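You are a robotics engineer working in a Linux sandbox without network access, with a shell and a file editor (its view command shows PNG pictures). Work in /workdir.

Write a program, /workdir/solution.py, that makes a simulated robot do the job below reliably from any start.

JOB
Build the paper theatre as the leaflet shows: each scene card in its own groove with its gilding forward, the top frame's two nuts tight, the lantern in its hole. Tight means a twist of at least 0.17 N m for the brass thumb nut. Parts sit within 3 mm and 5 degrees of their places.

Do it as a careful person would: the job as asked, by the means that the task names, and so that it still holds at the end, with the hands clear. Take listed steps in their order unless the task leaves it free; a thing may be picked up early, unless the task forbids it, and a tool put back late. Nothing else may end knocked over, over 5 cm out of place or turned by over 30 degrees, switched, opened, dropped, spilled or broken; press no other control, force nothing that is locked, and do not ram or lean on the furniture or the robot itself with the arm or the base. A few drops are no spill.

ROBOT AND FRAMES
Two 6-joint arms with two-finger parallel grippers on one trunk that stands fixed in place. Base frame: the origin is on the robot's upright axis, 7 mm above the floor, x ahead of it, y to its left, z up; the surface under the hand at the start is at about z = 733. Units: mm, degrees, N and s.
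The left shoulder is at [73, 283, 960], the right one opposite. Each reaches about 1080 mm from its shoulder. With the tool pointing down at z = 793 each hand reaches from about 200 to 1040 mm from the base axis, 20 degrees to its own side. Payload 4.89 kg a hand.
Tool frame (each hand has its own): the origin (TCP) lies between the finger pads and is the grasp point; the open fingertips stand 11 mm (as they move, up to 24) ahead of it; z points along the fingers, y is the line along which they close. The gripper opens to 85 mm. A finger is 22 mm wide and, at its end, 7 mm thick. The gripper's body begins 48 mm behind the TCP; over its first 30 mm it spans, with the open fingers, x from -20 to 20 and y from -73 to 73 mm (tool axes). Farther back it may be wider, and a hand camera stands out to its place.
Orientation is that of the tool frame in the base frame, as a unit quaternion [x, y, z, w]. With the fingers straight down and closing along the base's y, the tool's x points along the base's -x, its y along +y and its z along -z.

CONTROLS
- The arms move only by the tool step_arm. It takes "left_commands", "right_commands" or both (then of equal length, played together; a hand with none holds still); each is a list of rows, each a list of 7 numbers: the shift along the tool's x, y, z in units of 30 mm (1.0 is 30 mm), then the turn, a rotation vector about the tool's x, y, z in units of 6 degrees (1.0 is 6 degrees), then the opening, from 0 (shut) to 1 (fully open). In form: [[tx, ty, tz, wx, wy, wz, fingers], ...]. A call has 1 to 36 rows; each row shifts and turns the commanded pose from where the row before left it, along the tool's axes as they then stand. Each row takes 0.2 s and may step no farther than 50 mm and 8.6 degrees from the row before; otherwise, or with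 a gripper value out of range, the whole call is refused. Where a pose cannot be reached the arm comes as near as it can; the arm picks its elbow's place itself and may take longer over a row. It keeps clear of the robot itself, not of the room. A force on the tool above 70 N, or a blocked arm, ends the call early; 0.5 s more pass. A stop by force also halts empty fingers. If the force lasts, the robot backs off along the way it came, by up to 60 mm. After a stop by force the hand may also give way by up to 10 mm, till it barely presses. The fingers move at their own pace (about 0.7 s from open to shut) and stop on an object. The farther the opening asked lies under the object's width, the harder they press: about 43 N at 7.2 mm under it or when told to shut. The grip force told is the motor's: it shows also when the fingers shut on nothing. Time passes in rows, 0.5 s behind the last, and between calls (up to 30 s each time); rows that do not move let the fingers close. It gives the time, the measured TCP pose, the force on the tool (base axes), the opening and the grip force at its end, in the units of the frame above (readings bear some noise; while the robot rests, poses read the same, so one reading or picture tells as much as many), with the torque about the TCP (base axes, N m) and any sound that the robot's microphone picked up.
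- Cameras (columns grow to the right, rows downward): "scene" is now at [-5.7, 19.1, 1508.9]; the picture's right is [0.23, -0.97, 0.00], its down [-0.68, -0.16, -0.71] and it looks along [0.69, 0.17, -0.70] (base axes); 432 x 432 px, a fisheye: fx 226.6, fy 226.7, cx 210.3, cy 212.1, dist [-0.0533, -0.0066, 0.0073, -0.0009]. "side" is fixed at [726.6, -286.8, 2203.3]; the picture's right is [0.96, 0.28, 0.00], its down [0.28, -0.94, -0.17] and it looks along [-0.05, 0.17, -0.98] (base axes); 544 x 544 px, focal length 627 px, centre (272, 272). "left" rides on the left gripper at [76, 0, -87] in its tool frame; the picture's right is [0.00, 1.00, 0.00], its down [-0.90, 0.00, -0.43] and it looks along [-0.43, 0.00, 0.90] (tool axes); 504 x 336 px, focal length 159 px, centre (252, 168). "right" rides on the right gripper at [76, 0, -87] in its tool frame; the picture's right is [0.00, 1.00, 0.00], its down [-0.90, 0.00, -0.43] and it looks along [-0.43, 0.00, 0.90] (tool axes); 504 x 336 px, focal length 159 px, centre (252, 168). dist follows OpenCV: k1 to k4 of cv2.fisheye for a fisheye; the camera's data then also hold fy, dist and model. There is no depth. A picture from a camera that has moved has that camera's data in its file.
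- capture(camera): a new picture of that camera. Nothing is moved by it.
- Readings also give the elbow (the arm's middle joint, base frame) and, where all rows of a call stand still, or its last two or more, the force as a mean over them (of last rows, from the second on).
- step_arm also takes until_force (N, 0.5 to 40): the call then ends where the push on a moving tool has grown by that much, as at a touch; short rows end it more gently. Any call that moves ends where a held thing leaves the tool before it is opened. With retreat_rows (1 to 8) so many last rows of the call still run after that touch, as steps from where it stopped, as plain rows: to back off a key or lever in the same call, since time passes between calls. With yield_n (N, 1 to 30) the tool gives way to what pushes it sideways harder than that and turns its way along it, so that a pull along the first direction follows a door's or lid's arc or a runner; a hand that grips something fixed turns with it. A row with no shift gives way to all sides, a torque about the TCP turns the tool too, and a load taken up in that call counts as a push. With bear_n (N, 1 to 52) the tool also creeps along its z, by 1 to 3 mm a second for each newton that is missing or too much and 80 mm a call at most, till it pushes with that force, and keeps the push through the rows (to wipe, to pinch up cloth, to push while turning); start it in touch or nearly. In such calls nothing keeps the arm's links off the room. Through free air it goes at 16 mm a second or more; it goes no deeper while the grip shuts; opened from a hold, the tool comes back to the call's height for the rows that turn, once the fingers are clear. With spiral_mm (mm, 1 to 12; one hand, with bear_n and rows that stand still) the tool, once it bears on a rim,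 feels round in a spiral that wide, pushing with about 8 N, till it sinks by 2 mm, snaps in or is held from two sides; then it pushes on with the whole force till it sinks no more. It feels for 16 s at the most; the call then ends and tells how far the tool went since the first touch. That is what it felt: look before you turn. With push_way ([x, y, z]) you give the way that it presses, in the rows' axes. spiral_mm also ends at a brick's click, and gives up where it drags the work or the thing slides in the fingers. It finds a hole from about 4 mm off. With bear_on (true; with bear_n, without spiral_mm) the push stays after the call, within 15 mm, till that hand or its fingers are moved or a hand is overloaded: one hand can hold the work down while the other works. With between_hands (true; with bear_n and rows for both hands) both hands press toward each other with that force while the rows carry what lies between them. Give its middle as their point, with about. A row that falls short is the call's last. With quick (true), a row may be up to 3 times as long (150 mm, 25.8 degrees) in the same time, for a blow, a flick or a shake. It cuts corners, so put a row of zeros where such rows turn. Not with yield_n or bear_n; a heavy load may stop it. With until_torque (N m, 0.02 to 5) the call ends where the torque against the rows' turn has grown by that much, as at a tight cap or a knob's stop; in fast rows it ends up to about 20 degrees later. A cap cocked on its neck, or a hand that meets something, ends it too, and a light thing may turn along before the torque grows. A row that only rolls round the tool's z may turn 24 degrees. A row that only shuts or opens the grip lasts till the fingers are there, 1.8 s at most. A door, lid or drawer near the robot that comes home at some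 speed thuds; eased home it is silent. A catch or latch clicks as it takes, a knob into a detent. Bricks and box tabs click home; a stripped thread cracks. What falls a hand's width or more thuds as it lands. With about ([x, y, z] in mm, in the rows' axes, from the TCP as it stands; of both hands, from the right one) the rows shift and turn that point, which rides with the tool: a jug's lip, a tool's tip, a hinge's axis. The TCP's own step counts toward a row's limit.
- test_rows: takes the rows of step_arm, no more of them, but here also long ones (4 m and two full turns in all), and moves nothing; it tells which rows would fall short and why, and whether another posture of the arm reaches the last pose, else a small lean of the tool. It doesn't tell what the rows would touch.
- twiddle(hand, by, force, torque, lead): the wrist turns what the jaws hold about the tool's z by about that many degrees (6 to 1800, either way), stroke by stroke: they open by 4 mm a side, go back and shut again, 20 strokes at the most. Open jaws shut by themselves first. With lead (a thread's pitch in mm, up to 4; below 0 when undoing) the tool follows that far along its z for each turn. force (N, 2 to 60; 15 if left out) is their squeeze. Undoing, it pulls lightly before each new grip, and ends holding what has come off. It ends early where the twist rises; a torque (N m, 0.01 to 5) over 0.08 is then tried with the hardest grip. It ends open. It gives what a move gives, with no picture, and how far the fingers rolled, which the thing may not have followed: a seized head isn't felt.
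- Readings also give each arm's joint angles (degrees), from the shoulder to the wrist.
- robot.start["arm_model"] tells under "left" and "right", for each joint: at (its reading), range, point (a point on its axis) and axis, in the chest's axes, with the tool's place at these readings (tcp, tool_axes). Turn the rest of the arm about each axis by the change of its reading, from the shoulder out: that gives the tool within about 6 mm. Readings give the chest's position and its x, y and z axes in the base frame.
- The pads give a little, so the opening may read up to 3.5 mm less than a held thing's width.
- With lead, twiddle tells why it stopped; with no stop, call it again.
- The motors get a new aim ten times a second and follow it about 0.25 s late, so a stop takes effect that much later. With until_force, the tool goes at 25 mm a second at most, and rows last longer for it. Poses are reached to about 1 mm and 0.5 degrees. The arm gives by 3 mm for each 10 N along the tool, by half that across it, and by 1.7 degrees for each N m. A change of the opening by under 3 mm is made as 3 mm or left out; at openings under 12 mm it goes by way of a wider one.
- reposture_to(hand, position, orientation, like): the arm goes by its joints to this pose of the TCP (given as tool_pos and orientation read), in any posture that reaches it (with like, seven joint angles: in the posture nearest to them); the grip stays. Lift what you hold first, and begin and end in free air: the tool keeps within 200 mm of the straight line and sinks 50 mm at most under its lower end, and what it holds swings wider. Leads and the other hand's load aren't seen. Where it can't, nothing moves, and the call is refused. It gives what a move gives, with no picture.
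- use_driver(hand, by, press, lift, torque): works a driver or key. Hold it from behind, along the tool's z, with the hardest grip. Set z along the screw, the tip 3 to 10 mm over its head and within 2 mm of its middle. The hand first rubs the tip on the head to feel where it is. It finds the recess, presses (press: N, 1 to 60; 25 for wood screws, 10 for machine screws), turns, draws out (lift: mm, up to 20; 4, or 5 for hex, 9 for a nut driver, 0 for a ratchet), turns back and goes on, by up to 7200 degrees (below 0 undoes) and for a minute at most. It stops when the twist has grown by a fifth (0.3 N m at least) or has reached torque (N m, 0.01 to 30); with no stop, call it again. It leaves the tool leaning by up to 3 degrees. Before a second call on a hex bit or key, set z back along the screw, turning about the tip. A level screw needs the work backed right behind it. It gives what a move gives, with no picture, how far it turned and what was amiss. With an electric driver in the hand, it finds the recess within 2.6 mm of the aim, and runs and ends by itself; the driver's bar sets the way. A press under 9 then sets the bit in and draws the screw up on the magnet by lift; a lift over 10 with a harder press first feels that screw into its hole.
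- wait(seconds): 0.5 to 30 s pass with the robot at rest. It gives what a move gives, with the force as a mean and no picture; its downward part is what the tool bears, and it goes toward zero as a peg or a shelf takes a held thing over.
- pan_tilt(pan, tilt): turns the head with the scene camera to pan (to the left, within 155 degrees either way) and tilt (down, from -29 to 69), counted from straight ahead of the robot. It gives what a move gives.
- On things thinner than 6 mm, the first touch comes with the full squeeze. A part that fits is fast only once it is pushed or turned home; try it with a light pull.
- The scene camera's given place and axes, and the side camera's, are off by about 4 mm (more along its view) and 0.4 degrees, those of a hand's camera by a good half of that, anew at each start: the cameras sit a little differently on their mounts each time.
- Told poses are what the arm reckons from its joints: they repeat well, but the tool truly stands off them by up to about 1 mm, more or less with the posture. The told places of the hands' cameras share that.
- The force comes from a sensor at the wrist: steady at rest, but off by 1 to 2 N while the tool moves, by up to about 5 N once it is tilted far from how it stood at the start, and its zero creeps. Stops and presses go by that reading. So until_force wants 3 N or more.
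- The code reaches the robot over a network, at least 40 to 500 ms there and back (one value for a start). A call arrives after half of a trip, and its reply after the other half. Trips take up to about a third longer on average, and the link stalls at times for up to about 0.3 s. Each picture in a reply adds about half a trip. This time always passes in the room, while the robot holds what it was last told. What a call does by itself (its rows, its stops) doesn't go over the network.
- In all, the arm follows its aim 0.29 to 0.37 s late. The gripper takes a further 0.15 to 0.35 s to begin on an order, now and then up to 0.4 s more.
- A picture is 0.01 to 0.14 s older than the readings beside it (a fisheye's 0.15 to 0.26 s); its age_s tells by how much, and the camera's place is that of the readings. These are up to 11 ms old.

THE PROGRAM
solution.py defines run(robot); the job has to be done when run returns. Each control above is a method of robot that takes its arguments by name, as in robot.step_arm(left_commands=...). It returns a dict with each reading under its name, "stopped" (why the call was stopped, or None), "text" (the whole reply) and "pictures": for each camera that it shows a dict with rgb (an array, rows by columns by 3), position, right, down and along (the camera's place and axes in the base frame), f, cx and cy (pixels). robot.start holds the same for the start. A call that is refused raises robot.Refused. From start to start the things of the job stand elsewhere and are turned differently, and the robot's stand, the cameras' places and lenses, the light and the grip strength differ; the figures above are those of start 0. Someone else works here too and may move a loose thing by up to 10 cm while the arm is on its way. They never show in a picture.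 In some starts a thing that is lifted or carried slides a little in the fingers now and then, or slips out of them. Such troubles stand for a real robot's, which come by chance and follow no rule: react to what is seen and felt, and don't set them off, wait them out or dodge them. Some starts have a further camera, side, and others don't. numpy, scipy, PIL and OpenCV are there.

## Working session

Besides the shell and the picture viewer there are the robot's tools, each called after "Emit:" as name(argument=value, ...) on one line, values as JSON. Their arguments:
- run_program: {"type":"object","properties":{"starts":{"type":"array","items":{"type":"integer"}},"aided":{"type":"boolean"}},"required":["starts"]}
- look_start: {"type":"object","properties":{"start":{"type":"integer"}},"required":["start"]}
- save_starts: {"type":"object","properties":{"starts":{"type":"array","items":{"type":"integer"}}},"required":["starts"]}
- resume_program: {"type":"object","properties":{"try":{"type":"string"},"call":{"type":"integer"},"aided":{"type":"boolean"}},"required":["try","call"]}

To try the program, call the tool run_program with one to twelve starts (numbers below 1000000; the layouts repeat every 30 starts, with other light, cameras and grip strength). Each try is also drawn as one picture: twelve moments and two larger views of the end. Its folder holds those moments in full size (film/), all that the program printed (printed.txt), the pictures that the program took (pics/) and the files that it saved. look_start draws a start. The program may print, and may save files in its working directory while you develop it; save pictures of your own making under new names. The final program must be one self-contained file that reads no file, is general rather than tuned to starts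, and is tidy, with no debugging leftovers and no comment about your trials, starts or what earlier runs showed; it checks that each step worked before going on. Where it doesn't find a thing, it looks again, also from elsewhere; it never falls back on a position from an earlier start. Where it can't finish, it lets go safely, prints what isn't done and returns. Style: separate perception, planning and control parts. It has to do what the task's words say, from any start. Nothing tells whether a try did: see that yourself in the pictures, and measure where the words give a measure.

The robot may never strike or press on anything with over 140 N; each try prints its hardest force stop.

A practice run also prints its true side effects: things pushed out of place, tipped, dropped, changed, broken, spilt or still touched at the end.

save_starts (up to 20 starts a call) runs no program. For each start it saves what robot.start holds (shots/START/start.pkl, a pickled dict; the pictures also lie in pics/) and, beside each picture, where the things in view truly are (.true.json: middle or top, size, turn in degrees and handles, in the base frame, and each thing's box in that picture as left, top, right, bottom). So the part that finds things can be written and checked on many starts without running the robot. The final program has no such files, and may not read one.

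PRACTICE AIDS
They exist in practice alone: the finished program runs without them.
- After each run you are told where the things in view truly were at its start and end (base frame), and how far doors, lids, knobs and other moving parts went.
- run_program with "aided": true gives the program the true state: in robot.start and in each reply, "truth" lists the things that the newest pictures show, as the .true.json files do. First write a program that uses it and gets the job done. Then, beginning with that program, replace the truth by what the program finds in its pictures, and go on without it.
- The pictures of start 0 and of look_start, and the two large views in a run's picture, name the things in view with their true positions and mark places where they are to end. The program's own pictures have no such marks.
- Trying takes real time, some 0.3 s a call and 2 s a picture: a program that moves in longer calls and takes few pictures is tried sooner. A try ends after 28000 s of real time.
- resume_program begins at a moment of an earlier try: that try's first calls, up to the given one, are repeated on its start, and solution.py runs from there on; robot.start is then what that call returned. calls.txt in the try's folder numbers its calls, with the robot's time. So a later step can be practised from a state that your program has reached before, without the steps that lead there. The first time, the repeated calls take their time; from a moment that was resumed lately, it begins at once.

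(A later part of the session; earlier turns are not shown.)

```bash
cd /workdir && wc -l src/*.py dev.py && cat build.sh && cat src/00_about.py src/10_geometry.py src/20_kit.py
```

```text
    6 src/00_about.py
  123 src/10_geometry.py
  236 src/20_kit.py
  442 src/30_vision.py
  177 src/40_planning.py
  143 src/50_control.py
  361 src/60_job.py
  113 dev.py
 1601 total
#!/bin/bash
# build.sh [final | extra files...]
cd /workdir
if [ "$1" = final ]; then cat src/*.py > solution.py; else cat src/*.py "$@" dev.py > solution.py; fi
python3 -c "import ast;ast.parse(open('solution.py').read())"
"""Builds the paper theatre in the leaflet's order: the two grooved walls, the seven scene cards
from the back to the front, the top frame, its two thumb nuts and the lantern.

The hand cameras find every part, and measure it again in the hand, by fitting its edges to the
pictures. Parts go in under a light force and are checked in their seats by sight or by touch.
"""
import itertools
from dataclasses import dataclass, field

import cv2
import numpy as np
from numpy.linalg import inv, norm
from scipy.spatial.transform import Rotation

# ======================================================================================
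# Geometry. Poses are 4 x 4 matrices; lengths are in mm, angles in degrees.
# ======================================================================================


def unit(v):
    v = np.asarray(v, float)
    return v / np.maximum(norm(v, axis=-1, keepdims=True), 1e-9)


def pose_of(rotation, position):
    pose = np.eye(4)
    pose[:3, :3], pose[:3, 3] = rotation, position
    return pose


def shift(x=0.0, y=0.0, z=0.0):
    return pose_of(np.eye(3), (x, y, z))


def turn(x=0.0, y=0.0, z=0.0):
    """The pose that turns by this rotation vector."""
    return pose_of(cv2.Rodrigues(np.radians([x, y, z]))[0], 0)


def nudge(six):
    """The pose for a shift (first three numbers) and a rotation vector (last three)."""
    return shift(*six[:3]) @ turn(*six[3:])


def six_of(pose):
    return np.r_[pose[:3, 3], Rotation.from_matrix(pose[:3, :3]).as_rotvec(degrees=True)]


def apply(pose, points):
    return np.asarray(points, float) @ pose[:3, :3].T + pose[:3, 3]


def yaw_of(pose):
    return np.degrees(np.arctan2(pose[1, 0], pose[0, 0]))


def tilt_of(pose):
    return np.degrees(np.arccos(np.clip(abs(pose[2, 2]), 0, 1)))


def level(pose):
    return shift(*pose[:3, 3]) @ turn(z=yaw_of(pose))


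def raised(pose, by):
    return shift(z=by) @ pose


def gap_between(a, b):
    """Distance and angle between two poses."""
    six = six_of(inv(a) @ b)
    return norm(six[:3]), norm(six[3:])


def pointing_down(yaw=0.0, lean=0.0):
    """Tool axes with the fingers down. At yaw 0 the camera is on the -x side; lean swings
    the fingers away from the camera's side."""
    return turn(z=yaw) @ turn(y=180.0 - lean)


@dataclass
class Box:
    pose: np.ndarray
    half: np.ndarray

    @staticmethod
    def spanning(x, y, z):
        spans = np.array([x, y, z], float)
        return Box(shift(*spans.mean(1)), np.abs(spans[:, 1] - spans[:, 0]) / 2)

    def moved(self, pose):
        return Box(pose @ self.pose, self.half)

    def grown(self, by):
        return Box(self.pose, self.half + by)

    def distance(self, points):
        """Signed distance of points from the surface."""
        out = np.abs(apply(inv(self.pose), points)) - self.half
        return norm(np.maximum(out, 0), axis=-1) + np.minimum(out.max(-1), 0)

    def hides(self, eye, points):
        """Which points lie behind the box as seen from the eye."""
        back = inv(self.pose)
        start = apply(back, eye)
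        way = apply(back, points) - start
        way = np.where(np.abs(way) < 1e-9, 1e-9, way)
        a, b = (-self.half - start) / way, (self.half - start) / way
        enter, leave = np.minimum(a, b).max(-1), np.maximum(a, b).min(-1)
        return (enter < leave) & (leave > 0) & (enter < 1)

    def surface(self, spacing=8.0):
        axes = [np.linspace(-h, h, int(2 * h / spacing) + 2) for h in self.half]
        grid = np.stack(np.meshgrid(*axes), -1).reshape(-1, 3)
        return apply(self.pose, grid[(np.abs(grid) >= self.half - 1e-6).any(1)])


def moved(boxes, pose):
    return [box.moved(pose) for box in boxes]


class Trouble(Exception):
    """A step did not work out."""


class Slipped(Trouble):
    """What the hand carried has left it."""


# ======================================================================================
# The kit and the hand. Each part's origin is the middle of its top. The plinth's x axis
# points to the back of the stage, its y axis to the left.
# ======================================================================================

PLINTH_HEIGHT = 18.0
STAGE_X = 16.0  # the middle of the walls, the studs and the middle groove
STUD_Y, STUD_TOP, STUD_RADIUS = 88.0, 110.0, 2.5
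LANTERN_HOLE = (-71.1, 42.1)
WALL_Y, WALL_HEIGHT, WALL_TOP = 69.2, 96.0, 88.0
GROOVE_PITCH, GROOVE_WIDTH = 16.0, 4.4
CARD_WIDTH, CARD_HEIGHT, CARD_THICKNESS = 134.0, 86.0, 3.0
FRAME_THICKNESS, FRAME_BAR = 9.0, 17.0
FRAME_TOP = WALL_TOP + FRAME_THICKNESS
NUT_HEIGHT, NUT_RADIUS = 14.0, 12.2
THREAD_PITCH, THREAD_TURNS = 1.0, 6.0  # from where a nut rests on its stud down to the frame
SNUG, TIGHT = 0.22, 0.28  # twists in N m, both above the 0.17 that is asked for
LANTERN_HEIGHT, LANTERN_PEG, LANTERN_RADIUS = 67.0, 7.0, 7.5
RACK_HEIGHT = 20.0
RACK_FLOOR = 5.0  # walls, cards and the lantern stand this far above the table

# The leaflet's order, from the back groove to the front one. Each card's colour is given
# as the logarithm of its red, green and blue against those of the plinth.
CARDS = {"sky": (0.09, 0.32, 0.69), "hill": (0.59, 0.38, 0.77), "town": (-0.1, 0.45, 0.4),
         "forest": (0.32, 0.58, 0.11), "fence": (0.91, 0.5, 0.0), "curtain": (0.81, 0.02, 0.01),
         "arch": (1.16, 1.12, 0.96)}


def line(a, b, spacing=4.0, trim=1.5, bright=0):
    """Edge samples from a to b: point, direction, and the brighter side as seen from above
    (1 left, -1 right, 0 either)."""
    a, b = np.asarray(a, float), np.asarray(b, float)
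    length, way = norm(b - a), unit(b - a)
    count = max(1, int((length - 2 * trim) / spacing) + 1)
    at = np.linspace(trim, length - trim, count) if count > 1 else np.array([length / 2])
    return np.c_[a + at[:, None] * way, np.tile(way, (count, 1)), np.full(count, bright)]


def circle(x, y, z, radius, count=20, bright=0):
    """Edge samples round a level circle; bright is 1 if the inside is the brighter side."""
    a = np.linspace(0, 2 * np.pi, count, endpoint=False)
    c, s, zero = np.cos(a), np.sin(a), np.zeros(count)
    return np.c_[x + radius * c, y + radius * s, z + zero, -s, c, zero, bright + zero]


def rod(eye, x, y, low, high, radius, spacing=4.0):
    """The two outlines of an upright rod."""
    across = np.cross(unit([eye[0] - x, eye[1] - y, 0]), [0, 0, radius])
    return np.vstack([line(side * across + (x, y, low), side * across + (x, y, high), spacing, 0)
                      for side in (1, -1)])


def rectangle(half_x, half_y, x=0.0, y=0.0):
    return [(x + half_x, y + half_y), (x - half_x, y + half_y),
            (x - half_x, y - half_y), (x + half_x, y - half_y)]


def prism(eye, corners, depth, spacing=4.0, trim=1.5, bright=0, foot=False, uprights=False):
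    """Visible edges of an upright prism whose top (z = 0) has the material to the left of
    its corners. Top edges that a narrow side face would blur are left out."""
    corners = np.c_[corners, np.zeros(len(corners))]
    sides = list(zip(corners, np.roll(corners, -1, 0)))
    facing = [np.cross(unit(b - a), [0, 0, 1]) @ (eye - a) for a, b in sides]
    down, edges = np.array([0, 0, -depth]), [np.zeros((0, 7))]
    for i, (a, b) in enumerate(sides):
        width = facing[i] * depth / (eye[2] + depth) / max(eye[2], 1.0)
        if width < 0.002:
            edges.append(line(a, b, spacing, trim, bright))
        elif width > 0.025 and not bright:
            edges.append(line(a, b, spacing, trim))
        if foot and facing[i] > 0:
            edges.append(line(a + down, b + down, spacing, trim))
        if uprights and (facing[i] > 0) != (facing[i - 1] > 0):
            edges.append(line(a, a + down, 2 * spacing, 4))
    return np.vstack(edges)


class Plinth:
    boxes = [Box.spanning((-86, 86), (-100, 100), (-PLINTH_HEIGHT, 0))] + [
        Box.spanning((STAGE_X - 2, STAGE_X + 2), (y - 2, y + 2), (0, STUD_TOP))
        for y in (STUD_Y, -STUD_Y)]

    @staticmethod
    def edges(eye):
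        edges = [prism(eye, rectangle(86, 100), PLINTH_HEIGHT, 6, 8, bright=-1),
                 circle(*LANTERN_HOLE, 0, 9.5, bright=1)]
        for side in (1, -1):
            slot = rectangle(62.7, 7.6, STAGE_X, side * WALL_Y)
            edges += [line((*a, 0), (*b, 0), 6, 4, bright=-1)
                      for a, b in zip(slot, slot[1:] + slot[:1])]
            edges.append(rod(eye, STAGE_X, side * STUD_Y, 8, 106, STUD_RADIUS + 0.05, 5))
        return np.vstack(edges)


class Wall:
    """Its length lies along y; the grooves face -x."""
    boxes = [Box.spanning((-7, 7), (-62, 62), (-WALL_HEIGHT, 0))]
    solid = [Box.spanning((-1, 7), (-62, 62), (-WALL_HEIGHT, 0))] + [
        Box.spanning((-7, 0), (y - 5.8, y + 5.8), (-WALL_HEIGHT, 0))
        for y in GROOVE_PITCH * np.arange(-3.5, 4)]

    @staticmethod
    def edges(eye):
        edges = [prism(eye, rectangle(7, 62), WALL_HEIGHT, 3, 2, foot=True, uprights=True)]
        half = GROOVE_WIDTH / 2
        grooves = GROOVE_PITCH * np.arange(-3, 4)
        to_groove = np.abs(edges[0][:, 1, None] - grooves).min(1)
        edges[0] = edges[0][(edges[0][:, 0] > -6.9) | (to_groove > half + 1.5)]
        for y in grooves:
            edges.append(line((-1, y - half, 0), (-1, y + half, 0), 4, 1.5))
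            for side in (half, -half):
                edges.append(line((-7, y + side, 0), (-1, y + side, 0), 1.5, 2))
                if eye[0] < -40:
                    edges.append(line((-7, y + side, -5), (-7, y + side, -65), 12, 0))
        return np.vstack(edges)


class Card:
    """Its width lies along y; the gilding faces -x."""
    boxes = [Box.spanning((-1.5, 1.5), (-67, 67), (-CARD_HEIGHT, 0))]
    leeway = 1.0  # pixels; blur makes the thin top look wider

    @staticmethod
    def edges(eye):
        edges = prism(eye, rectangle(1.5, 67), CARD_HEIGHT, 3, 1.5, foot=True, uprights=True)
        corners = np.abs(edges[:, 3]) > 0.5  # seen edge-on, only these tell how the card hangs
        return np.repeat(edges, 1 + corners * np.where(edges[:, 2] < 0, 5, 1), 0)


class Frame:
    boxes = [Box.spanning(x, y, (-FRAME_THICKNESS, 0)) for x, y in (
        ((-66, -49), (-99, 99)), ((49, 66), (-99, 99)),
        ((-66, 66), (56, 99)), ((-66, 66), (-99, -56)))]

    @staticmethod
    def edges(eye):
        return np.vstack([prism(eye, rectangle(66, 99), FRAME_THICKNESS, 4, 5, bright=1),
                          prism(eye, rectangle(49, 56)[::-1], FRAME_THICKNESS, 4, 4, bright=1),
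                          circle(0, STUD_Y, 0, 3.5, 10, -1), circle(0, -STUD_Y, 0, 3.5, 10, -1)])


class Nut:
    boxes = [Box.spanning((-12.5, 12.5), (-12.5, 12.5), (-NUT_HEIGHT, 0))]
    solid = [Box.spanning((-8, 8), (-8, 8), (-NUT_HEIGHT, -1.5))]

    @staticmethod
    def edges(eye):
        edges = [circle(0, 0, -1.2, NUT_RADIUS, 32), circle(0, 0, 0, 2.7, 10, -1)]
        if norm(eye[:2]) > 0.4 * eye[2]:
            rim = circle(0, 0, -9.5, NUT_RADIUS, 24)
            edges.append(rim[unit(rim[:, :2]) @ unit(eye[:2]) > 0.6])
        return np.vstack(edges)


class Lantern:
    boxes = [Box.spanning((-7.5, 7.5), (-7.5, 7.5), (-LANTERN_HEIGHT, 0))]
    solid = [Box.spanning((-6.6, 6.6), (-6.6, 6.6), (-6.5, -5)),
             Box.spanning((-5.5, 5.5), (-5.5, 5.5), (-21, -8)),
             Box.spanning((-2, 2), (-2, 2), (-58, -21))]

    @staticmethod
    def edges(eye):
        return np.vstack([circle(0, 0, -7, LANTERN_RADIUS, 24), rod(eye, 0, 0, -50, -26, 2.2, 3),
                          circle(0, 0, LANTERN_PEG - LANTERN_HEIGHT, LANTERN_RADIUS, 20)])


class Leaflet:
    """It leans back, towards +x; its origin is the middle of its lower edge."""
    SHEET = turn(y=-63) @ shift(148.5)
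    boxes = [Box.spanning((-148.5, 148.5), (-210, 210), (-3, 0)).moved(SHEET)]

    @classmethod
    def edges(cls, eye):
        corners = apply(cls.SHEET, np.c_[rectangle(148.5, 210), np.zeros(4)])
        return np.vstack([line(a, b, 8, 5, 1) for a, b in zip(corners, np.roll(corners, -1, 0))])


class Group:
    """Several shapes that stand fixed against each other, as (shape, pose). Cards have play in
    their grooves, so they only hide edges and add none."""

    def __init__(self, members):
        self.members = list(members)
        self.boxes = [box.moved(pose) for shape, pose in self.members for box in shape.boxes]
        self.solid = [box.moved(pose) for shape, pose in self.members
                      for box in getattr(shape, "solid", shape.boxes)]

    def edges(self, eye):
        edges = [(shape.edges(apply(inv(pose), eye)), pose)
                 for shape, pose in self.members if shape is not Card]
        return np.vstack([np.c_[apply(pose, own[:, :3]), own[:, 3:6] @ pose[:3, :3].T, own[:, 6]]
                          for own, pose in edges])


class OpenHand:
    """The outline of the open gripper as its own camera sees it, in the tool frame."""
    boxes = []
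    LINES = (((10.8, 42.6, 7.6), (11.1, 47.4, 7.4), 2), ((7.8, 42.0, 9.2), (-6.2, 43.5, 12.7), 3),
             ((-11.5, 43.15, 4.8), (-11.7, 43.2, -22.45), 3),
             ((17.87, 30.4, -48.03), (17.54, 21.47, -58.45), 1.4),
             ((10.98, 8.69, -48.87), (10.87, 14.66, -48.81), 1.4),
             ((11.35, 2.02, -50.64), (11.37, 6.75, -49.37), 1.4),
             ((12.46, 73.24, -41.81), (11.72, 71.06, -64.92), 1.7),
             ((18.61, 37.87, -56.92), (18.57, 29.25, -67.08), 1.8),
             ((7.76, 55.0, 1.6), (7.42, 55.53, -20.1), 4))
    BRIGHT = (1, -1, -1, -1, 1, 1, 1, 1, 1)

    @classmethod
    def edges(cls, eye):
        half = np.vstack([line(a, b, spacing, 0, bright)
                          for (a, b, spacing), bright in zip(cls.LINES, cls.BRIGHT)])
        return np.vstack([half, half * [1, -1, 1, 1, -1, 1, -1]])


def tip_reach(opening):
    """How far the fingertips stand ahead of the TCP; the fingers swing on parallel links."""
    return np.sqrt(57.15 ** 2 - (opening / 2 - 5.5) ** 2) - 32.5


def finger_boxes(opening):
    """The gripper's moving parts and palm in the tool frame."""
    tip, y = tip_reach(opening), opening / 2
    boxes = [Box.spanning((-20, 20), (-38, 38), (-90, -48))]
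    for s in (1, -1):
        boxes += [Box.spanning((-11, 11), (s * y, s * (y + 7)), (tip - 38, tip)),
                  Box.spanning((-8, 8), (s * y, s * (y + 14)), (tip - 38, tip - 6)),
                  Box.spanning((-20, 20), (s * min(y + 1, 20), s * (y + 33)), (-60, tip - 38)),
                  Box.spanning((-14, 14), (0, s * min(y + 50, 74)), (-90, tip - 58))]
    return boxes


CAMERA_MOUNT = shift(75.5, 0, -87) @ turn(y=-25.5) @ turn(z=90)
WRIST_BOXES = [Box.spanning((-38, 38), (-38, 38), (-250, -78)),
               Box.spanning((30, 98), (-25, 25), (-120, -76))]
```

```bash
cd /workdir && cat src/60_job.py
```

```text
# ======================================================================================
# The job
# ======================================================================================

LOOKOUTS = [(x, y) for x in (-60, 130) for y in (0, 240, -240, 460, -460)]
NUDGES = ((0, 0), (0, 0), (0.7, 0), (-0.7, 0), (0, 0.9), (0, -0.9))  # of the aim, try by try


class Job:
    def __init__(self, robot):
        readings = dict(robot.start)
        self.arms = [Arm(robot, readings, side) for side in ("right", "left")]
        self.scene = None

    # ---- getting about ----

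    def park(self, arm):
        spot_aside = shift(430, arm.sign * 520, self.scene.plinth[2, 3] + 300) @ pointing_down()
        if gap_between(arm.pose, spot_aside)[0] > 20:
            arm.move(*route(self.scene, arm.pose, spot_aside, arm.load))

    def travel(self, arm, goal):
        """Take one hand to a pose, with the other out of its way."""
        self.park(next(other for other in self.arms if other is not arm))
        arm.move(*route(self.scene, arm.pose, goal, arm.load))

    def look_from(self, arm, x, y, z, lean=0.0):
        """A picture with the TCP as near to this place over the plinth as the arm reaches."""
        self.travel(arm, within_reach(arm, self.scene.plinth @ shift(x, y, z) @ pointing_down(0, lean)))
        return arm.look()

    def withdraw(self):
        """Put back what is still held and take both hands out of the way."""
        for arm in self.arms:
            if arm.hold:
                self.set_down(arm)
        for arm in self.arms:
            self.park(arm)

    # ---- finding things ----

    def find_plinth(self):
        table = shift(z=735)
        for lookout in (None, (650, -60), (500, 200), (500, -300)):
            for arm in self.arms:
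                home = arm.pose
                if lookout:
                    arm.move(shift(*lookout, 1080) @ pointing_down())
                view = arm.look()
                arm.mount = view.mount = calibrate_mount([view])
                arm.move(home)
                for fit in spot([view], Plinth, table):
                    return level(fit.pose)
        raise Trouble("the plinth was not found")

    def survey(self):
        for arm in self.arms:
            arm.grip(FULL_OPENING)
        scene = self.scene = Scene(self.find_plinth())
        for arm in self.arms:
            views = [self.look_from(arm, x, arm.sign * y, z)
                     for x, y, z in ((20, 60, 190), (-100, 235, 150), (-20, 235, 155), (50, 235, 150))]
            arm.mount = calibrate_mount(views)
            for view in views:
                view.mount = arm.mount
            arm.roll, plinth = calibrate_roll(views, scene.plinth)
            for view in views:
                view.tool = view.tool @ turn(z=arm.roll)
            scene.plinth = level(plinth)
            scene.grey = colour_at(views, apply(plinth, line((-40, 0, 0), (60, 0, 0), 8)[:, :3]))
            for shape in (Wall, Card):
                scene.note(views, shape)
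            if not scene.known("leaflet"):
                scene.note([self.look_from(arm, 0, arm.sign * 40, 190, 25)], Leaflet)
            for shape in (Frame, Lantern, Nut):
                scene.note(views, shape)
        scene.note_racks()

    def locate(self, kind, near):
        """The loose thing of a kind that is nearest to a place; looks round if none is known."""
        x, y = apply(inv(self.scene.plinth), near)[:2]
        for x, y in [(x - 20, y), *sorted(LOOKOUTS, key=lambda place: norm(np.subtract(place, (x, y))))]:
            if self.scene.known(kind):
                break
            place = self.scene.plinth @ shift(x, y, 190) @ pointing_down()
            arm = min(self.arms, key=lambda arm: norm(arm.kinematics.points[0] - place[:3, 3]))
            arm.grip(FULL_OPENING)
            views = [self.look_from(arm, x, y, 190), self.look_from(arm, x + 40, y + 30, 160)]
            self.scene.note(views, SHAPES[kind])
        if not self.scene.known(kind):
            raise Trouble(f"the {kind} was not found")
        return min(self.scene.known(kind), key=lambda thing: norm(thing.pose[:3, 3] - near))

    # ---- picking up and setting down ----

    @staticmethod
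    def take(arm, thing, goal, grasp):
        """Close the fingers on a thing at a pose of the tool and lift it; False if that failed."""
        grip, opening = GRIPS[thing.shape], arm.asked_opening
        arm.move(raised(goal, grip.depth + 8))
        arm.settle(raised(goal, grip.depth + 8), 0.6)
        if not arm.lower(goal[2, 3], 5, 2.5) or arm.pose[2, 3] < goal[2, 3] + 2:
            arm.grip(0)
            if grip.fits(arm.opening):
                off = six_of(inv(arm.pose) @ goal)
                picked = shift(off[0], 0, off[2]) @ inv(grasp)
                arm.hold = Hold(thing, picked, picked)
                arm.move(raised(arm.pose, grip.lift), stride=6)
                return True
            arm.grip(opening)
        arm.move(raised(goal, 45))
        return False

    def pick(self, thing, plan):
        """Look at a loose thing from close by and take it; False if that failed."""
        plan.arm.grip(GRIPS[thing.shape].opening)
        self.travel(plan.arm, raised(level(thing.pose) @ plan.grasp, 45))
        there = self.scene.confirm(plan.arm.look(), thing) or thing.shape is Card
        self.scene.loose.remove(thing)
        return there and self.take(plan.arm, thing, level(thing.pose) @ plan.grasp, plan.grasp)

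    @staticmethod
    def check_hold(arm, view):
        """See how the held part lies in the fingers now."""
        hold = arm.hold
        if not GRIPS[hold.thing.shape].fits(arm.opening):
            raise Slipped(f"the {hold.thing.kind} slipped out of the {arm.side} hand")
        measured = measure_in_hand(view, hold.thing.shape, hold.picked)
        if measured is not None:
            hold.measured = measured

    @staticmethod
    def let_go(arm):
        arm.grip(GRIPS[arm.hold.thing.shape].release)
        arm.hold = None
        arm.move(raised(arm.pose, 30), stride=8)

    def set_down(self, arm, place=None):
        """Set the held thing down, by default where it came from."""
        hold, thing = arm.hold, arm.hold.thing
        thing.pose = level(thing.pose) if place is None else place
        self.travel(arm, raised(thing.pose @ inv(hold.measured), 45))
        self.check_hold(arm, arm.look())
        goal = thing.pose @ inv(hold.measured)
        arm.settle(raised(goal, 25))
        arm.sink(goal[2, 3] - 3)
        self.let_go(arm)
        self.scene.loose.append(thing)

    def bring_nearer(self, thing):
        """Set a nut down in front of the plinth, where both hands reach."""
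        scene, height = self.scene, NUT_HEIGHT - PLINTH_HEIGHT
        spots = [shift(-135, y, height) for y in (0, -50, 50)]
        free = [spot for spot in spots if clearance(spot[None, :3, 3], scene.plinth, scene.boxes()) > 35]
        plan = thing.shape is Nut and plan_transfer(self.arms, scene, thing, facing_robot(free))
        if not plan:
            raise Trouble(f"the {thing.kind} cannot be reached")
        if self.pick(thing, plan):
            self.set_down(plan.arm, scene.plinth @ plan.seat)

    # ---- putting in ----

    def line_up(self, arm, seat, entry, aside):
        """Bring the held part over its seat, a little above where it enters, and tell the tool's
        pose that seats it. The first look is from aside, where the part hides less of the theatre."""
        scene, hold = self.scene, arm.hold
        over = scene.plinth @ shift(y=aside) @ seat @ inv(hold.measured)
        self.travel(arm, cruising(over, scene.plinth, arm.load))
        view = arm.look()
        self.check_hold(arm, view)
        scene.update_plinth(view, moved(arm.load, view.tool))
        hover = raised(scene.plinth @ seat @ inv(hold.measured), entry + 13)
        arm.move(cruising(hover, scene.plinth, arm.load), hover, stride=15)
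        view = arm.look()
        if hold.thing.shape not in (Wall, Card):  # their edges now mingle with the theatre's
            self.check_hold(arm, view)
        scene.update_plinth(view, moved(arm.load, view.tool))
        return scene.plinth @ seat @ inv(hold.measured)

    def insert(self, arm, seat, entry, aside):
        """Lower the held part into its seat, which it enters so far above; False if it won't go."""
        shape = arm.hold.thing.shape
        for attempt, (dx, dy) in enumerate(NUDGES):
            goal = self.line_up(arm, seat, entry, aside)
            goal = shift(*self.scene.plinth[:3, :3] @ (dx, dy, 0)) @ goal
            as_picked = (self.scene.plinth @ seat @ inv(arm.hold.picked))[2, 3]
            goal[2, 3] = seated = max(goal[2, 3], as_picked)
            arm.settle(raised(goal, entry + 8))
            if arm.sink(seated + max(entry - 7, 2)):
                if attempt == 0 or shape not in (Nut, Lantern):
                    continue
                arm.bear(8, spiral_mm=4)
            if not arm.sink(seated + 9, 6, 4.0):
                arm.sink(as_picked + GRIPS[shape].short)
            if arm.pose[2, 3] < seated + (12 if shape is Card else 3.5):
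                return True
        return False

    def feel_top(self, arm, seat):
        """Press lightly on a part with shut fingers; tells how far above its seat its top is."""
        top = apply(self.scene.plinth @ seat, (0, 0, tip_reach(0)))
        touch = shift(*top) @ pointing_down(heading(arm.pose))
        arm.grip(0)
        arm.move(raised(touch, 16), stride=15)
        for _ in range(4):
            arm.lower(top[2] - 3.5, 3)
            height = arm.pose[2, 3] - top[2]
            if height < 1.5:
                break
        arm.move(raised(touch, 30), stride=15)
        return height

    def check_seated(self, arm, kind, seat):
        """The pose in which a part stands in the theatre; None if it is not in its seat."""
        if SHAPES[kind] is Card:
            return seat if abs(self.feel_top(arm, seat)) < 2.5 else None
        x, y = seat[:2, 3]
        for dx, dy, z in ((30, -0.4 * y, 160), (0, 0, 190), (-30, -0.7 * y, 160)):
            pose = self.scene.inspect(self.look_from(arm, x + dx, y + dy, z), kind, seat)
            if pose is not None and (np.abs(pose[:3, 3] - seat[:3, 3]) < (2, 2, 3)).all():
                return shift(*pose[:2, 3], seat[2, 3]) @ turn(z=yaw_of(pose))
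        return None

    def put_in(self, plan, entry, aside):
        """Seat the held part and let go of it; if it then sits wrong, take it again and start over.
        False if it would not go in and was put back."""
        arm, thing = plan.arm, plan.arm.hold.thing
        for _ in range(4):
            if not self.insert(arm, plan.seat, entry, aside):
                self.set_down(arm)
                return False
            released = arm.pose
            self.let_go(arm)
            pose = self.check_seated(arm, thing.kind, plan.seat)
            if pose is not None:
                self.scene.built.append(Thing(thing.kind, pose))
                return True
            arm.grip(GRIPS[thing.shape].release)
            self.travel(arm, raised(released, 45))
            if not self.take(arm, thing, released, plan.grasp):
                break
        raise Trouble(f"the {thing.kind} does not sit in its place")

    def fit(self, kind, seats, entry, aside):
        """Fetch a part and put it in one of seats(grasp), which it enters so far above.
        aside(plan) tells where to look from before."""
        scene = self.scene
        near = apply(scene.plinth, seats(np.eye(4))[0][:3, 3])
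        for _ in range(8):
            thing = self.locate(kind, near)
            near = thing.pose[:3, 3]
            plan = plan_transfer(self.arms, scene, thing, seats)
            if plan and thing.shape is Frame:  # in the hand, it will hide the theatre
                self.travel(plan.arm, raised(scene.plinth @ plan.seat @ plan.grasp, 45))
                scene.update_plinth(plan.arm.look())
            try:
                if plan is None:
                    self.bring_nearer(thing)
                elif self.pick(thing, plan) and self.put_in(plan, entry, aside(plan)):
                    return
            except Slipped:
                for arm in self.arms:
                    arm.hold = None
        raise Trouble(f"the {kind} could not be put in")

    def fit_wall(self, side):
        seat = shift(STAGE_X, side * WALL_Y, WALL_TOP) @ turn(z=90 * side)
        self.fit("wall", lambda grasp: [seat], WALL_HEIGHT - WALL_TOP, lambda plan: -25 * side)

    def fit_card(self, name):
        x = GROOVE_PITCH * (3 - list(CARDS).index(name))
        walls = [part.pose for part in self.scene.built if part.shape is Wall]
        right, left = sorted((apply(wall, (-1, -x * np.sign(wall[1, 3]), 0)) for wall in walls), key=lambda end: end[1])
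        yaw = np.degrees(np.arctan2(right[0] - left[0], left[1] - right[1]))
        seat = shift(*(left + right)[:2] / 2, CARD_HEIGHT) @ turn(z=yaw)
        self.fit(name, lambda grasp: [seat], WALL_TOP, lambda plan: -25 * np.sign(plan.grasp[1, 0]))

    def fit_frame(self):
        seats = [shift(STAGE_X, 0, FRAME_TOP) @ turn(z=yaw) for yaw in (0, 180)]
        self.fit("frame", lambda grasp: seats, STUD_TOP - WALL_TOP, lambda plan: 0)

    def fit_nut(self, side):
        top = FRAME_TOP + THREAD_TURNS * THREAD_PITCH + NUT_HEIGHT
        self.fit("nut", facing_robot([shift(STAGE_X, side * STUD_Y, top)]),
                 STUD_TOP + NUT_HEIGHT - top, lambda plan: -25 * side)

    def fit_lantern(self):
        seat = shift(*LANTERN_HOLE, LANTERN_HEIGHT - LANTERN_PEG)
        self.fit("lantern", facing_robot([seat]), LANTERN_PEG, lambda plan: -25)

    # ---- the nuts ----

    def screw(self, nut, turns):
        """Screw a nut down by so many turns, or till it is tight. Tells how many degrees it
        went before it was snug, or None if it did not get snug."""
        scene, lowest = self.scene, FRAME_TOP + NUT_HEIGHT
        arm, pose = plan_screwing(self.arms, scene.plinth @ nut.pose)
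        arm.grip(GRIPS[Nut].opening)
        self.travel(arm, raised(pose, 35))
        scene.update_plinth(arm.look())
        pose = shift(*apply(scene.plinth, nut.pose[:3, 3])[:2] - pose[:2, 3], 0) @ pose
        arm.settle(raised(pose, 15), 0.6)
        wrist, offset = arm.wrist, pose[2, 3] - nut.pose[2, 3]
        total, snug = 0.0, False
        for left in range(360 * turns, 0, -720):
            arm.move(pose_of(arm.pose[:3, :3], (*pose[:2, 3], offset + nut.pose[2, 3])), stride=6)
            rolled, snug = arm.twiddle(min(left, 720), SNUG)
            total += rolled
            nut.pose[2, 3] = lowest if snug else max(lowest, nut.pose[2, 3] - THREAD_PITCH * rolled / 360)
            if snug:
                arm.twiddle(45, TIGHT)
                break
        arm.move(raised(arm.pose, 30), stride=10)
        arm.unwind(wrist)
        return total if snug else None

    def tighten_nuts(self):
        """The studs stand outside the walls, so that one nut alone would lever the frame up:
        the first is left a turn short, and then both are tightened in turn till they hold."""
        first, second = (part for part in self.scene.built if part.shape is Nut)
        self.screw(first, int(THREAD_TURNS) - 1)
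        holding = 0
        for nut in (second, first) * 4:
            went = self.screw(nut, int(THREAD_TURNS) + 4)
            if went is None:
                raise Trouble("a nut turns without getting tight")
            holding = holding + 1 if went < 15 else 0
            if holding == 2:
                return
        raise Trouble("the nuts do not stay tight")


def facing_robot(seats):
    """Seats for a round part, turned so that the hand comes from the robot's side."""
    return lambda grasp: [seat @ turn(z=yaw - heading(grasp))
                          for seat in seats for yaw in (0, 30, -30, 60, -60)]


def run(robot):
    job = Job(robot)
    steps = [("finding the parts", job.survey),
             ("the left wall", job.fit_wall, 1),
             ("the right wall", job.fit_wall, -1),
             *((f"the {name} card", job.fit_card, name) for name in CARDS),
             ("the top frame", job.fit_frame),
             ("the right nut", job.fit_nut, -1),
             ("the left nut", job.fit_nut, 1),
             ("tightening the nuts", job.tighten_nuts),
             ("the lantern", job.fit_lantern)]
    for done, (_, step, *arguments) in enumerate(steps):
        try:
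            step(*arguments)
        except (Trouble, robot.Refused) as trouble:
            print(f"Stopped: {trouble}. Not done: {', '.join(name for name, *_ in steps[done:])}.")
            break
    else:
        print("The theatre is built.")
    try:
        job.withdraw()
    except (Trouble, robot.Refused) as trouble:
        print(f"The hands could not be cleared: {trouble}.")
```

```bash
cd /workdir && cat src/40_planning.py src/50_control.py
```

```text
# ======================================================================================
# Planning: reach, clearance and the choice of hand and grasp
# ======================================================================================


class Kinematics:
    def __init__(self, start, side):
        model = start["arm_model"][side]
        chest = pose_of(np.array(start["chest axes"]).T, start["chest position"])
        real = norm(model["axis"], axis=1) > 0
        self.rest, self.limits = np.array(model["at"])[real], np.array(model["range"])[real]
        self.points = apply(chest, model["point"])[real]
        self.axes = (np.array(model["axis"]) @ chest[:3, :3].T)[real]
        self.tool = chest @ pose_of(np.array(model["tool_axes"]).T, model["tcp"])

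    def forward(self, joints):
        """The tool's pose and its Jacobian (turns weighted as at 300 mm)."""
        chain, lines = np.eye(4), []
        for axis, point, angle in zip(self.axes, self.points, joints - self.rest):
            lines.append((chain[:3, :3] @ axis, apply(chain, point)))
            chain = chain @ shift(*point) @ turn(*(axis * angle)) @ shift(*-point)
        tool = chain @ self.tool
        axes, points = map(np.array, zip(*lines))
        return tool, np.c_[np.cross(axes, tool[:3, 3] - points), 300 * axes].T

    def slack(self, goal):
        """Degrees left to the nearest joint limit, a straight elbow included; -1 if out of reach."""
        joints = self.rest.copy()
        for _ in range(30):
            tool, jacobian = self.forward(joints)
            spin = cv2.Rodrigues(goal[:3, :3] @ tool[:3, :3].T)[0].ravel()
            error = np.r_[goal[:3, 3] - tool[:3, 3], 300 * spin]
            if norm(error) < 1:
                return min((joints - self.limits[:, 0]).min(), (self.limits[:, 1] - joints).min())
            step = np.degrees(np.linalg.solve(jacobian.T @ jacobian + 25 * np.eye(6), jacobian.T @ error))
            joints = np.clip(joints + step * min(1, 25 / np.abs(step).max()), *self.limits.T)
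        return -1.0


@dataclass
class Grip:
    """How a shape is held."""
    width: float  # of the part between the pads
    opening: float  # of the fingers as they come
    release: float  # of the fingers as they leave
    depth: float  # of the fingertips below the part's top
    lift: float  # that takes the part clear of its rack and its neighbours
    places: list  # (x, y, yaw of the tool) in the part's frame
    leans: tuple
    short: float = -5.0  # the hand ends at least this far above where it would seat the part

    def fits(self, opening):
        return abs(opening - self.width) < 1.8

    def poses(self):
        """The tool's poses in the part's frame, each with its lean."""
        for (x, y, yaw), lean in itertools.product(self.places, self.leans):
            corner = 11 * np.sin(np.radians(abs(lean)))
            tips = shift(x, y, corner - self.depth) @ pointing_down(yaw, lean)
            yield tips @ shift(z=-tip_reach(self.width)), lean


GRIPS = {
    Wall: Grip(14, 34, 24, 20, 90, [(0, 28, -90), (0, -28, 90)], (0, 10, 20)),
    Card: Grip(3, 22, 12.5, 12, 90, [(0, 15, -90), (0, -15, 90)], (0, 8), short=3),
    Frame: Grip(FRAME_BAR, 37, 27, 7.5, 40, [(x, 0, yaw) for x in (57.5, -57.5) for yaw in (90, -90)],
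                (0, 8, 16, -8, -16)),
    Nut: Grip(2 * NUT_RADIUS, 42, 34, 10, 40, [(0, 0, yaw) for yaw in range(-180, 180, 15)], (0, 10, 20)),
    Lantern: Grip(2 * LANTERN_RADIUS, 35, 27, 20, 40, [(0, 0, yaw) for yaw in range(-180, 180, 30)],
                  (0, 10, 20)),
}


def heading(tool):
    """The yaw of a tool that points down; 0 has the camera on the robot's side."""
    return np.degrees(np.arctan2(-tool[0, 1], tool[1, 1]))


def hand_points(opening):
    return np.vstack([box.surface(7) for box in finger_boxes(opening) + WRIST_BOXES])


def clearance(points, pose, obstacles):
    points = apply(pose, points)
    return min((box.distance(points).min() for box in obstacles), default=np.inf)


def cruising(tool, plinth, load):
    """The same pose, high enough to take the fingers and their load (boxes in the tool frame)
    over the studs, even if the load sags."""
    hang = tip_reach(0)
    for box in load:
        corners = box.surface(np.inf) @ tool[:3, :3].T
        hang = max(hang, 8 + (0.1 * norm(corners[:, :2], axis=1) - corners[:, 2]).max())
    return raised(tool, max(0, plinth[2, 3] + STUD_TOP + 12 + hang - tool[2, 3]))


@dataclass
class Plan:
    arm: object
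    grasp: np.ndarray  # the tool in the part's frame
    seat: np.ndarray  # the part's goal in the plinth's frame
    merit: float


def plan_transfer(arms, scene, thing, seats):
    """The hand, grasp and seat that leave the most room to reach and to pass things by, or None."""
    grip, best = GRIPS[thing.shape], None
    obstacles = scene.boxes(but=[thing]) + scene.racks
    coming, leaving = hand_points(grip.opening), hand_points(grip.release)
    for grasp, lean in grip.poses():
        pick = level(thing.pose) @ grasp
        if abs(heading(pick)) > 135:
            continue
        load, room = moved(thing.shape.boxes, inv(grasp)), clearance(coming, pick, obstacles)
        for seat in seats(grasp) if room > 2 else ():
            put = scene.plinth @ seat @ grasp
            merit = min(room, 12) / 6 - abs(lean) / 10 - (abs(heading(pick)) + abs(heading(put))) / 360
            if abs(heading(put)) > 135 or (best and merit + 1.5 < best.merit):
                continue
            room_to_put = clearance(leaving, raised(put, max(grip.short, 0)), obstacles)
            if room_to_put < -1.5:
                continue
            merit += min(room_to_put - 5, 0) / 2
            poses = [pick, put, *(cruising(pose, scene.plinth, load) for pose in (pick, put))]
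            for arm in arms:
                slack = min(arm.kinematics.slack(pose) for pose in poses)
                if slack > 6 and (best is None or merit + min(slack, 45) / 30 > best.merit):
                    best = Plan(arm, grasp, seat, merit + min(slack, 45) / 30)
    return best


def plan_screwing(arms, nut):
    """The hand that best reaches straight down to a nut, and its pose there."""
    grasp = next(GRIPS[Nut].poses())[0]
    poses = [shift(*apply(nut, grasp[:3, 3])) @ pointing_down(yaw) for yaw in (0, 45, -45)]
    slack, arm, pose = max(((min(arm.kinematics.slack(pose), arm.kinematics.slack(raised(pose, 40))), arm, pose)
                            for arm in arms for pose in poses), key=lambda choice: choice[0])
    if slack < 3:
        raise Trouble("no hand reaches straight down to a nut")
    return arm, pose


def within_reach(arm, pose):
    """The pose, drawn toward the arm's shoulder as far as needed."""
    for _ in range(40):
        if arm.kinematics.slack(pose) > 10:
            break
        pose = shift(*15 * unit((arm.kinematics.points[0] - pose[:3, 3]) * (1, 1, 0))) @ pose
    return pose


def blend(a, b, share):
    """A pose between two that point down, never turning through the back."""
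    yaw = heading(a) + share * (heading(b) - heading(a))
    rest_a, rest_b = (turn(z=-heading(pose))[:3, :3] @ pose[:3, :3] for pose in (a, b))
    lean = nudge(share * six_of(pose_of(rest_a.T @ rest_b, 0)))
    place = a[:3, 3] + share * (b[:3, 3] - a[:3, 3])
    return shift(*place) @ turn(z=yaw) @ pose_of(rest_a, 0) @ lean


def route(scene, start, goal, load):
    """Poses from start to goal that go over the theatre and keep off the leaflet.
    load holds the boxes of what the hand carries, in the tool frame."""
    points = np.vstack([hand_points(40)[::6], *(box.surface(15) for box in load)])
    up, over = cruising(start, scene.plinth, load), cruising(goal, scene.plinth, load)
    leaflet = [box for thing in scene.known("leaflet") for box in thing.boxes]
    for back in range(0, 241, 40):
        way = shift(*-back * scene.plinth[:3, 0])
        stops = [up, way @ up, way @ blend(up, over, 0.5), way @ over, over]
        passed = [blend(a, b, share) for a, b in zip(stops, stops[1:]) for share in (0.25, 0.5, 0.75, 1)]
        ends = min(clearance(points, pose, leaflet) for pose in (up, over))
        if min(clearance(points, pose, leaflet) for pose in passed) > min(20, ends - 1):
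            break
    return [*stops, goal]


# ======================================================================================
# Control: one arm's moves, grips and pictures
# ======================================================================================

FULL_OPENING = 85.0


@dataclass
class Hold:
    """A thing in a hand, with its pose in the tool frame as picked up and as last measured."""
    thing: Thing
    picked: np.ndarray
    measured: np.ndarray


class Arm:
    def __init__(self, robot, readings, side):
        self.robot, self.readings, self.side = robot, readings, side
        self.sign = 1 if side == "left" else -1
        self.kinematics = Kinematics(robot.start, side)
        self.mount, self.roll = CAMERA_MOUNT, 0.0
        self.asked_opening = min(self.opening, FULL_OPENING)
        self.hold = None

    @property
    def load(self):
        """The boxes of what the hand carries, in the tool frame."""
        return moved(self.hold.thing.shape.boxes, self.hold.measured) if self.hold else []

    @property
    def opening(self):
        return self.readings[f"{self.side}_grip_width"]

    @property
    def force(self):
        return np.array(self.readings[f"{self.side}_wrist_force"], float)

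    @property
    def moment(self):
        return np.array(self.readings[f"{self.side}_moment"], float)

    @property
    def wrist(self):
        return self.readings[f"{self.side}_joint angles"][-1]

    @property
    def pose(self):
        rotation = Rotation.from_quat(self.readings[f"{self.side}_orientation"]).as_matrix()
        return pose_of(rotation, self.readings[f"{self.side}_tool_pos"]) @ turn(z=self.roll)

    def call(self, control, **arguments):
        reply = getattr(self.robot, control)(**arguments)
        self.readings.update(reply)
        return reply

    def look(self):
        picture = self.call("capture", camera=self.side)["pictures"][self.side]
        axes = np.array([picture[name] for name in ("right", "down", "along")]).T
        rotation = Rotation.from_matrix(axes @ CAMERA_MOUNT[:3, :3].T).as_matrix()
        tool = pose_of(rotation, self.pose[:3, 3]) @ turn(z=self.roll)
        centre = np.array([picture["cx"], picture["cy"]]) - 0.5
        return View(picture["rgb"].astype(np.float32), picture["f"], centre, tool, self.mount,
                    self.opening)

    def rows_for(self, motion, stride, still=0):
        """Rows for a straight motion that is given in the gripper's axes."""
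        six = six_of(turn(z=self.roll) @ motion @ turn(z=-self.roll))
        count = int(max(1, np.ceil(norm(six[:3]) / stride), np.ceil(norm(six[3:]) / 8)))
        grip = self.asked_opening / FULL_OPENING
        rows = [[*(turn(*(six[3:] * k / count))[:3, :3].T @ six[:3] / count / 30),
                 *(six[3:] / count / 6), grip] for k in range(count)]
        return np.array(rows + [[0] * 6 + [grip]] * still).tolist()

    def play(self, rows, **options):
        """Run rows; tells why they were stopped, or None."""
        for first in range(0, len(rows), 36):
            commands = {f"{self.side}_commands": rows[first:first + 36]}
            stopped = self.call("step_arm", **commands, **options)["stopped"]
            if stopped and "left the tool" in stopped and self.hold:
                raise Slipped(f"a part slipped out of the {self.side} hand")
            if stopped:
                return stopped
        return None

    def move(self, *stops, stride=40.0):
        """Go through free air, straight from one pose to the next."""
        rows, here = [], self.pose
        for stop in stops:
            if max(gap_between(here, stop)) > 0.5:
                rows, here = rows + self.rows_for(inv(here) @ stop, stride, still=1), stop
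        stopped = self.play(rows)
        distance, angle = gap_between(self.pose, stops[-1])
        if distance > 6 or angle > 2.5:
            raise Trouble(f"the {self.side} hand did not get where it should: {stopped or 'out of reach'}")

    def settle(self, goal, within=0.25):
        """Take out the error that the readings still show. The arm ignores very small steps,
        so each correction comes with a hop."""
        for _ in range(6):
            miss = goal[:3, 3] - self.pose[:3, 3]
            if max(norm(miss[:2]), abs(miss[2]) / 3, gap_between(self.pose, goal)[1] / 0.6) < within:
                return
            self.move(raised(goal, 3), goal, stride=15)

    def lower(self, height, force, stride=1.0):
        """Go slowly down to a height of the TCP; True if a touch ended it."""
        motion = shift(*self.pose[2, :3] * (height - self.pose[2, 3]))
        return bool(self.play(self.rows_for(motion, stride), until_force=force))

    def bear(self, force, **options):
        """Push straight down with a steady force."""
        way = (turn(z=self.roll)[:3, :3] @ -self.pose[2, :3]).tolist()
        self.play(self.rows_for(np.eye(4), 1.0, still=4), bear_n=force, push_way=way, **options)

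    def sink(self, height, force=4, stride=1.0):
        """Go down to a height of the TCP, lightly pushing past what only brushes the load;
        True if something bars the way."""
        while self.pose[2, 3] > height + 1 and self.lower(height, force, stride):
            touched = self.pose[2, 3]
            if touched > height + 1:
                self.bear(5)
                if self.pose[2, 3] > touched - 1.5:
                    return True
        return False

    def grip(self, opening):
        """Drive the fingers to an opening and wait till they rest."""
        self.asked_opening = float(np.clip(opening, 0, FULL_OPENING))
        self.play(self.rows_for(np.eye(4), 1.0, still=4))

    def twiddle(self, degrees, torque):
        """Screw a nut down; tells how far the fingers rolled and whether the twist was reached."""
        reply = self.call("twiddle", hand=self.side, by=degrees, lead=THREAD_PITCH, torque=torque)
        self.asked_opening = self.opening
        return reply["fingers rolled"], "rose to the torque" in (reply["stopped"] or "")

    def unwind(self, wrist):
        """Roll the tool back to a reading of the last joint."""
        sense = self.kinematics.axes[-1] @ self.kinematics.tool[:3, 2]
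        half = turn(z=sense * (wrist - self.wrist) / 2)
        self.move(self.pose @ half, self.pose @ half @ half)
```

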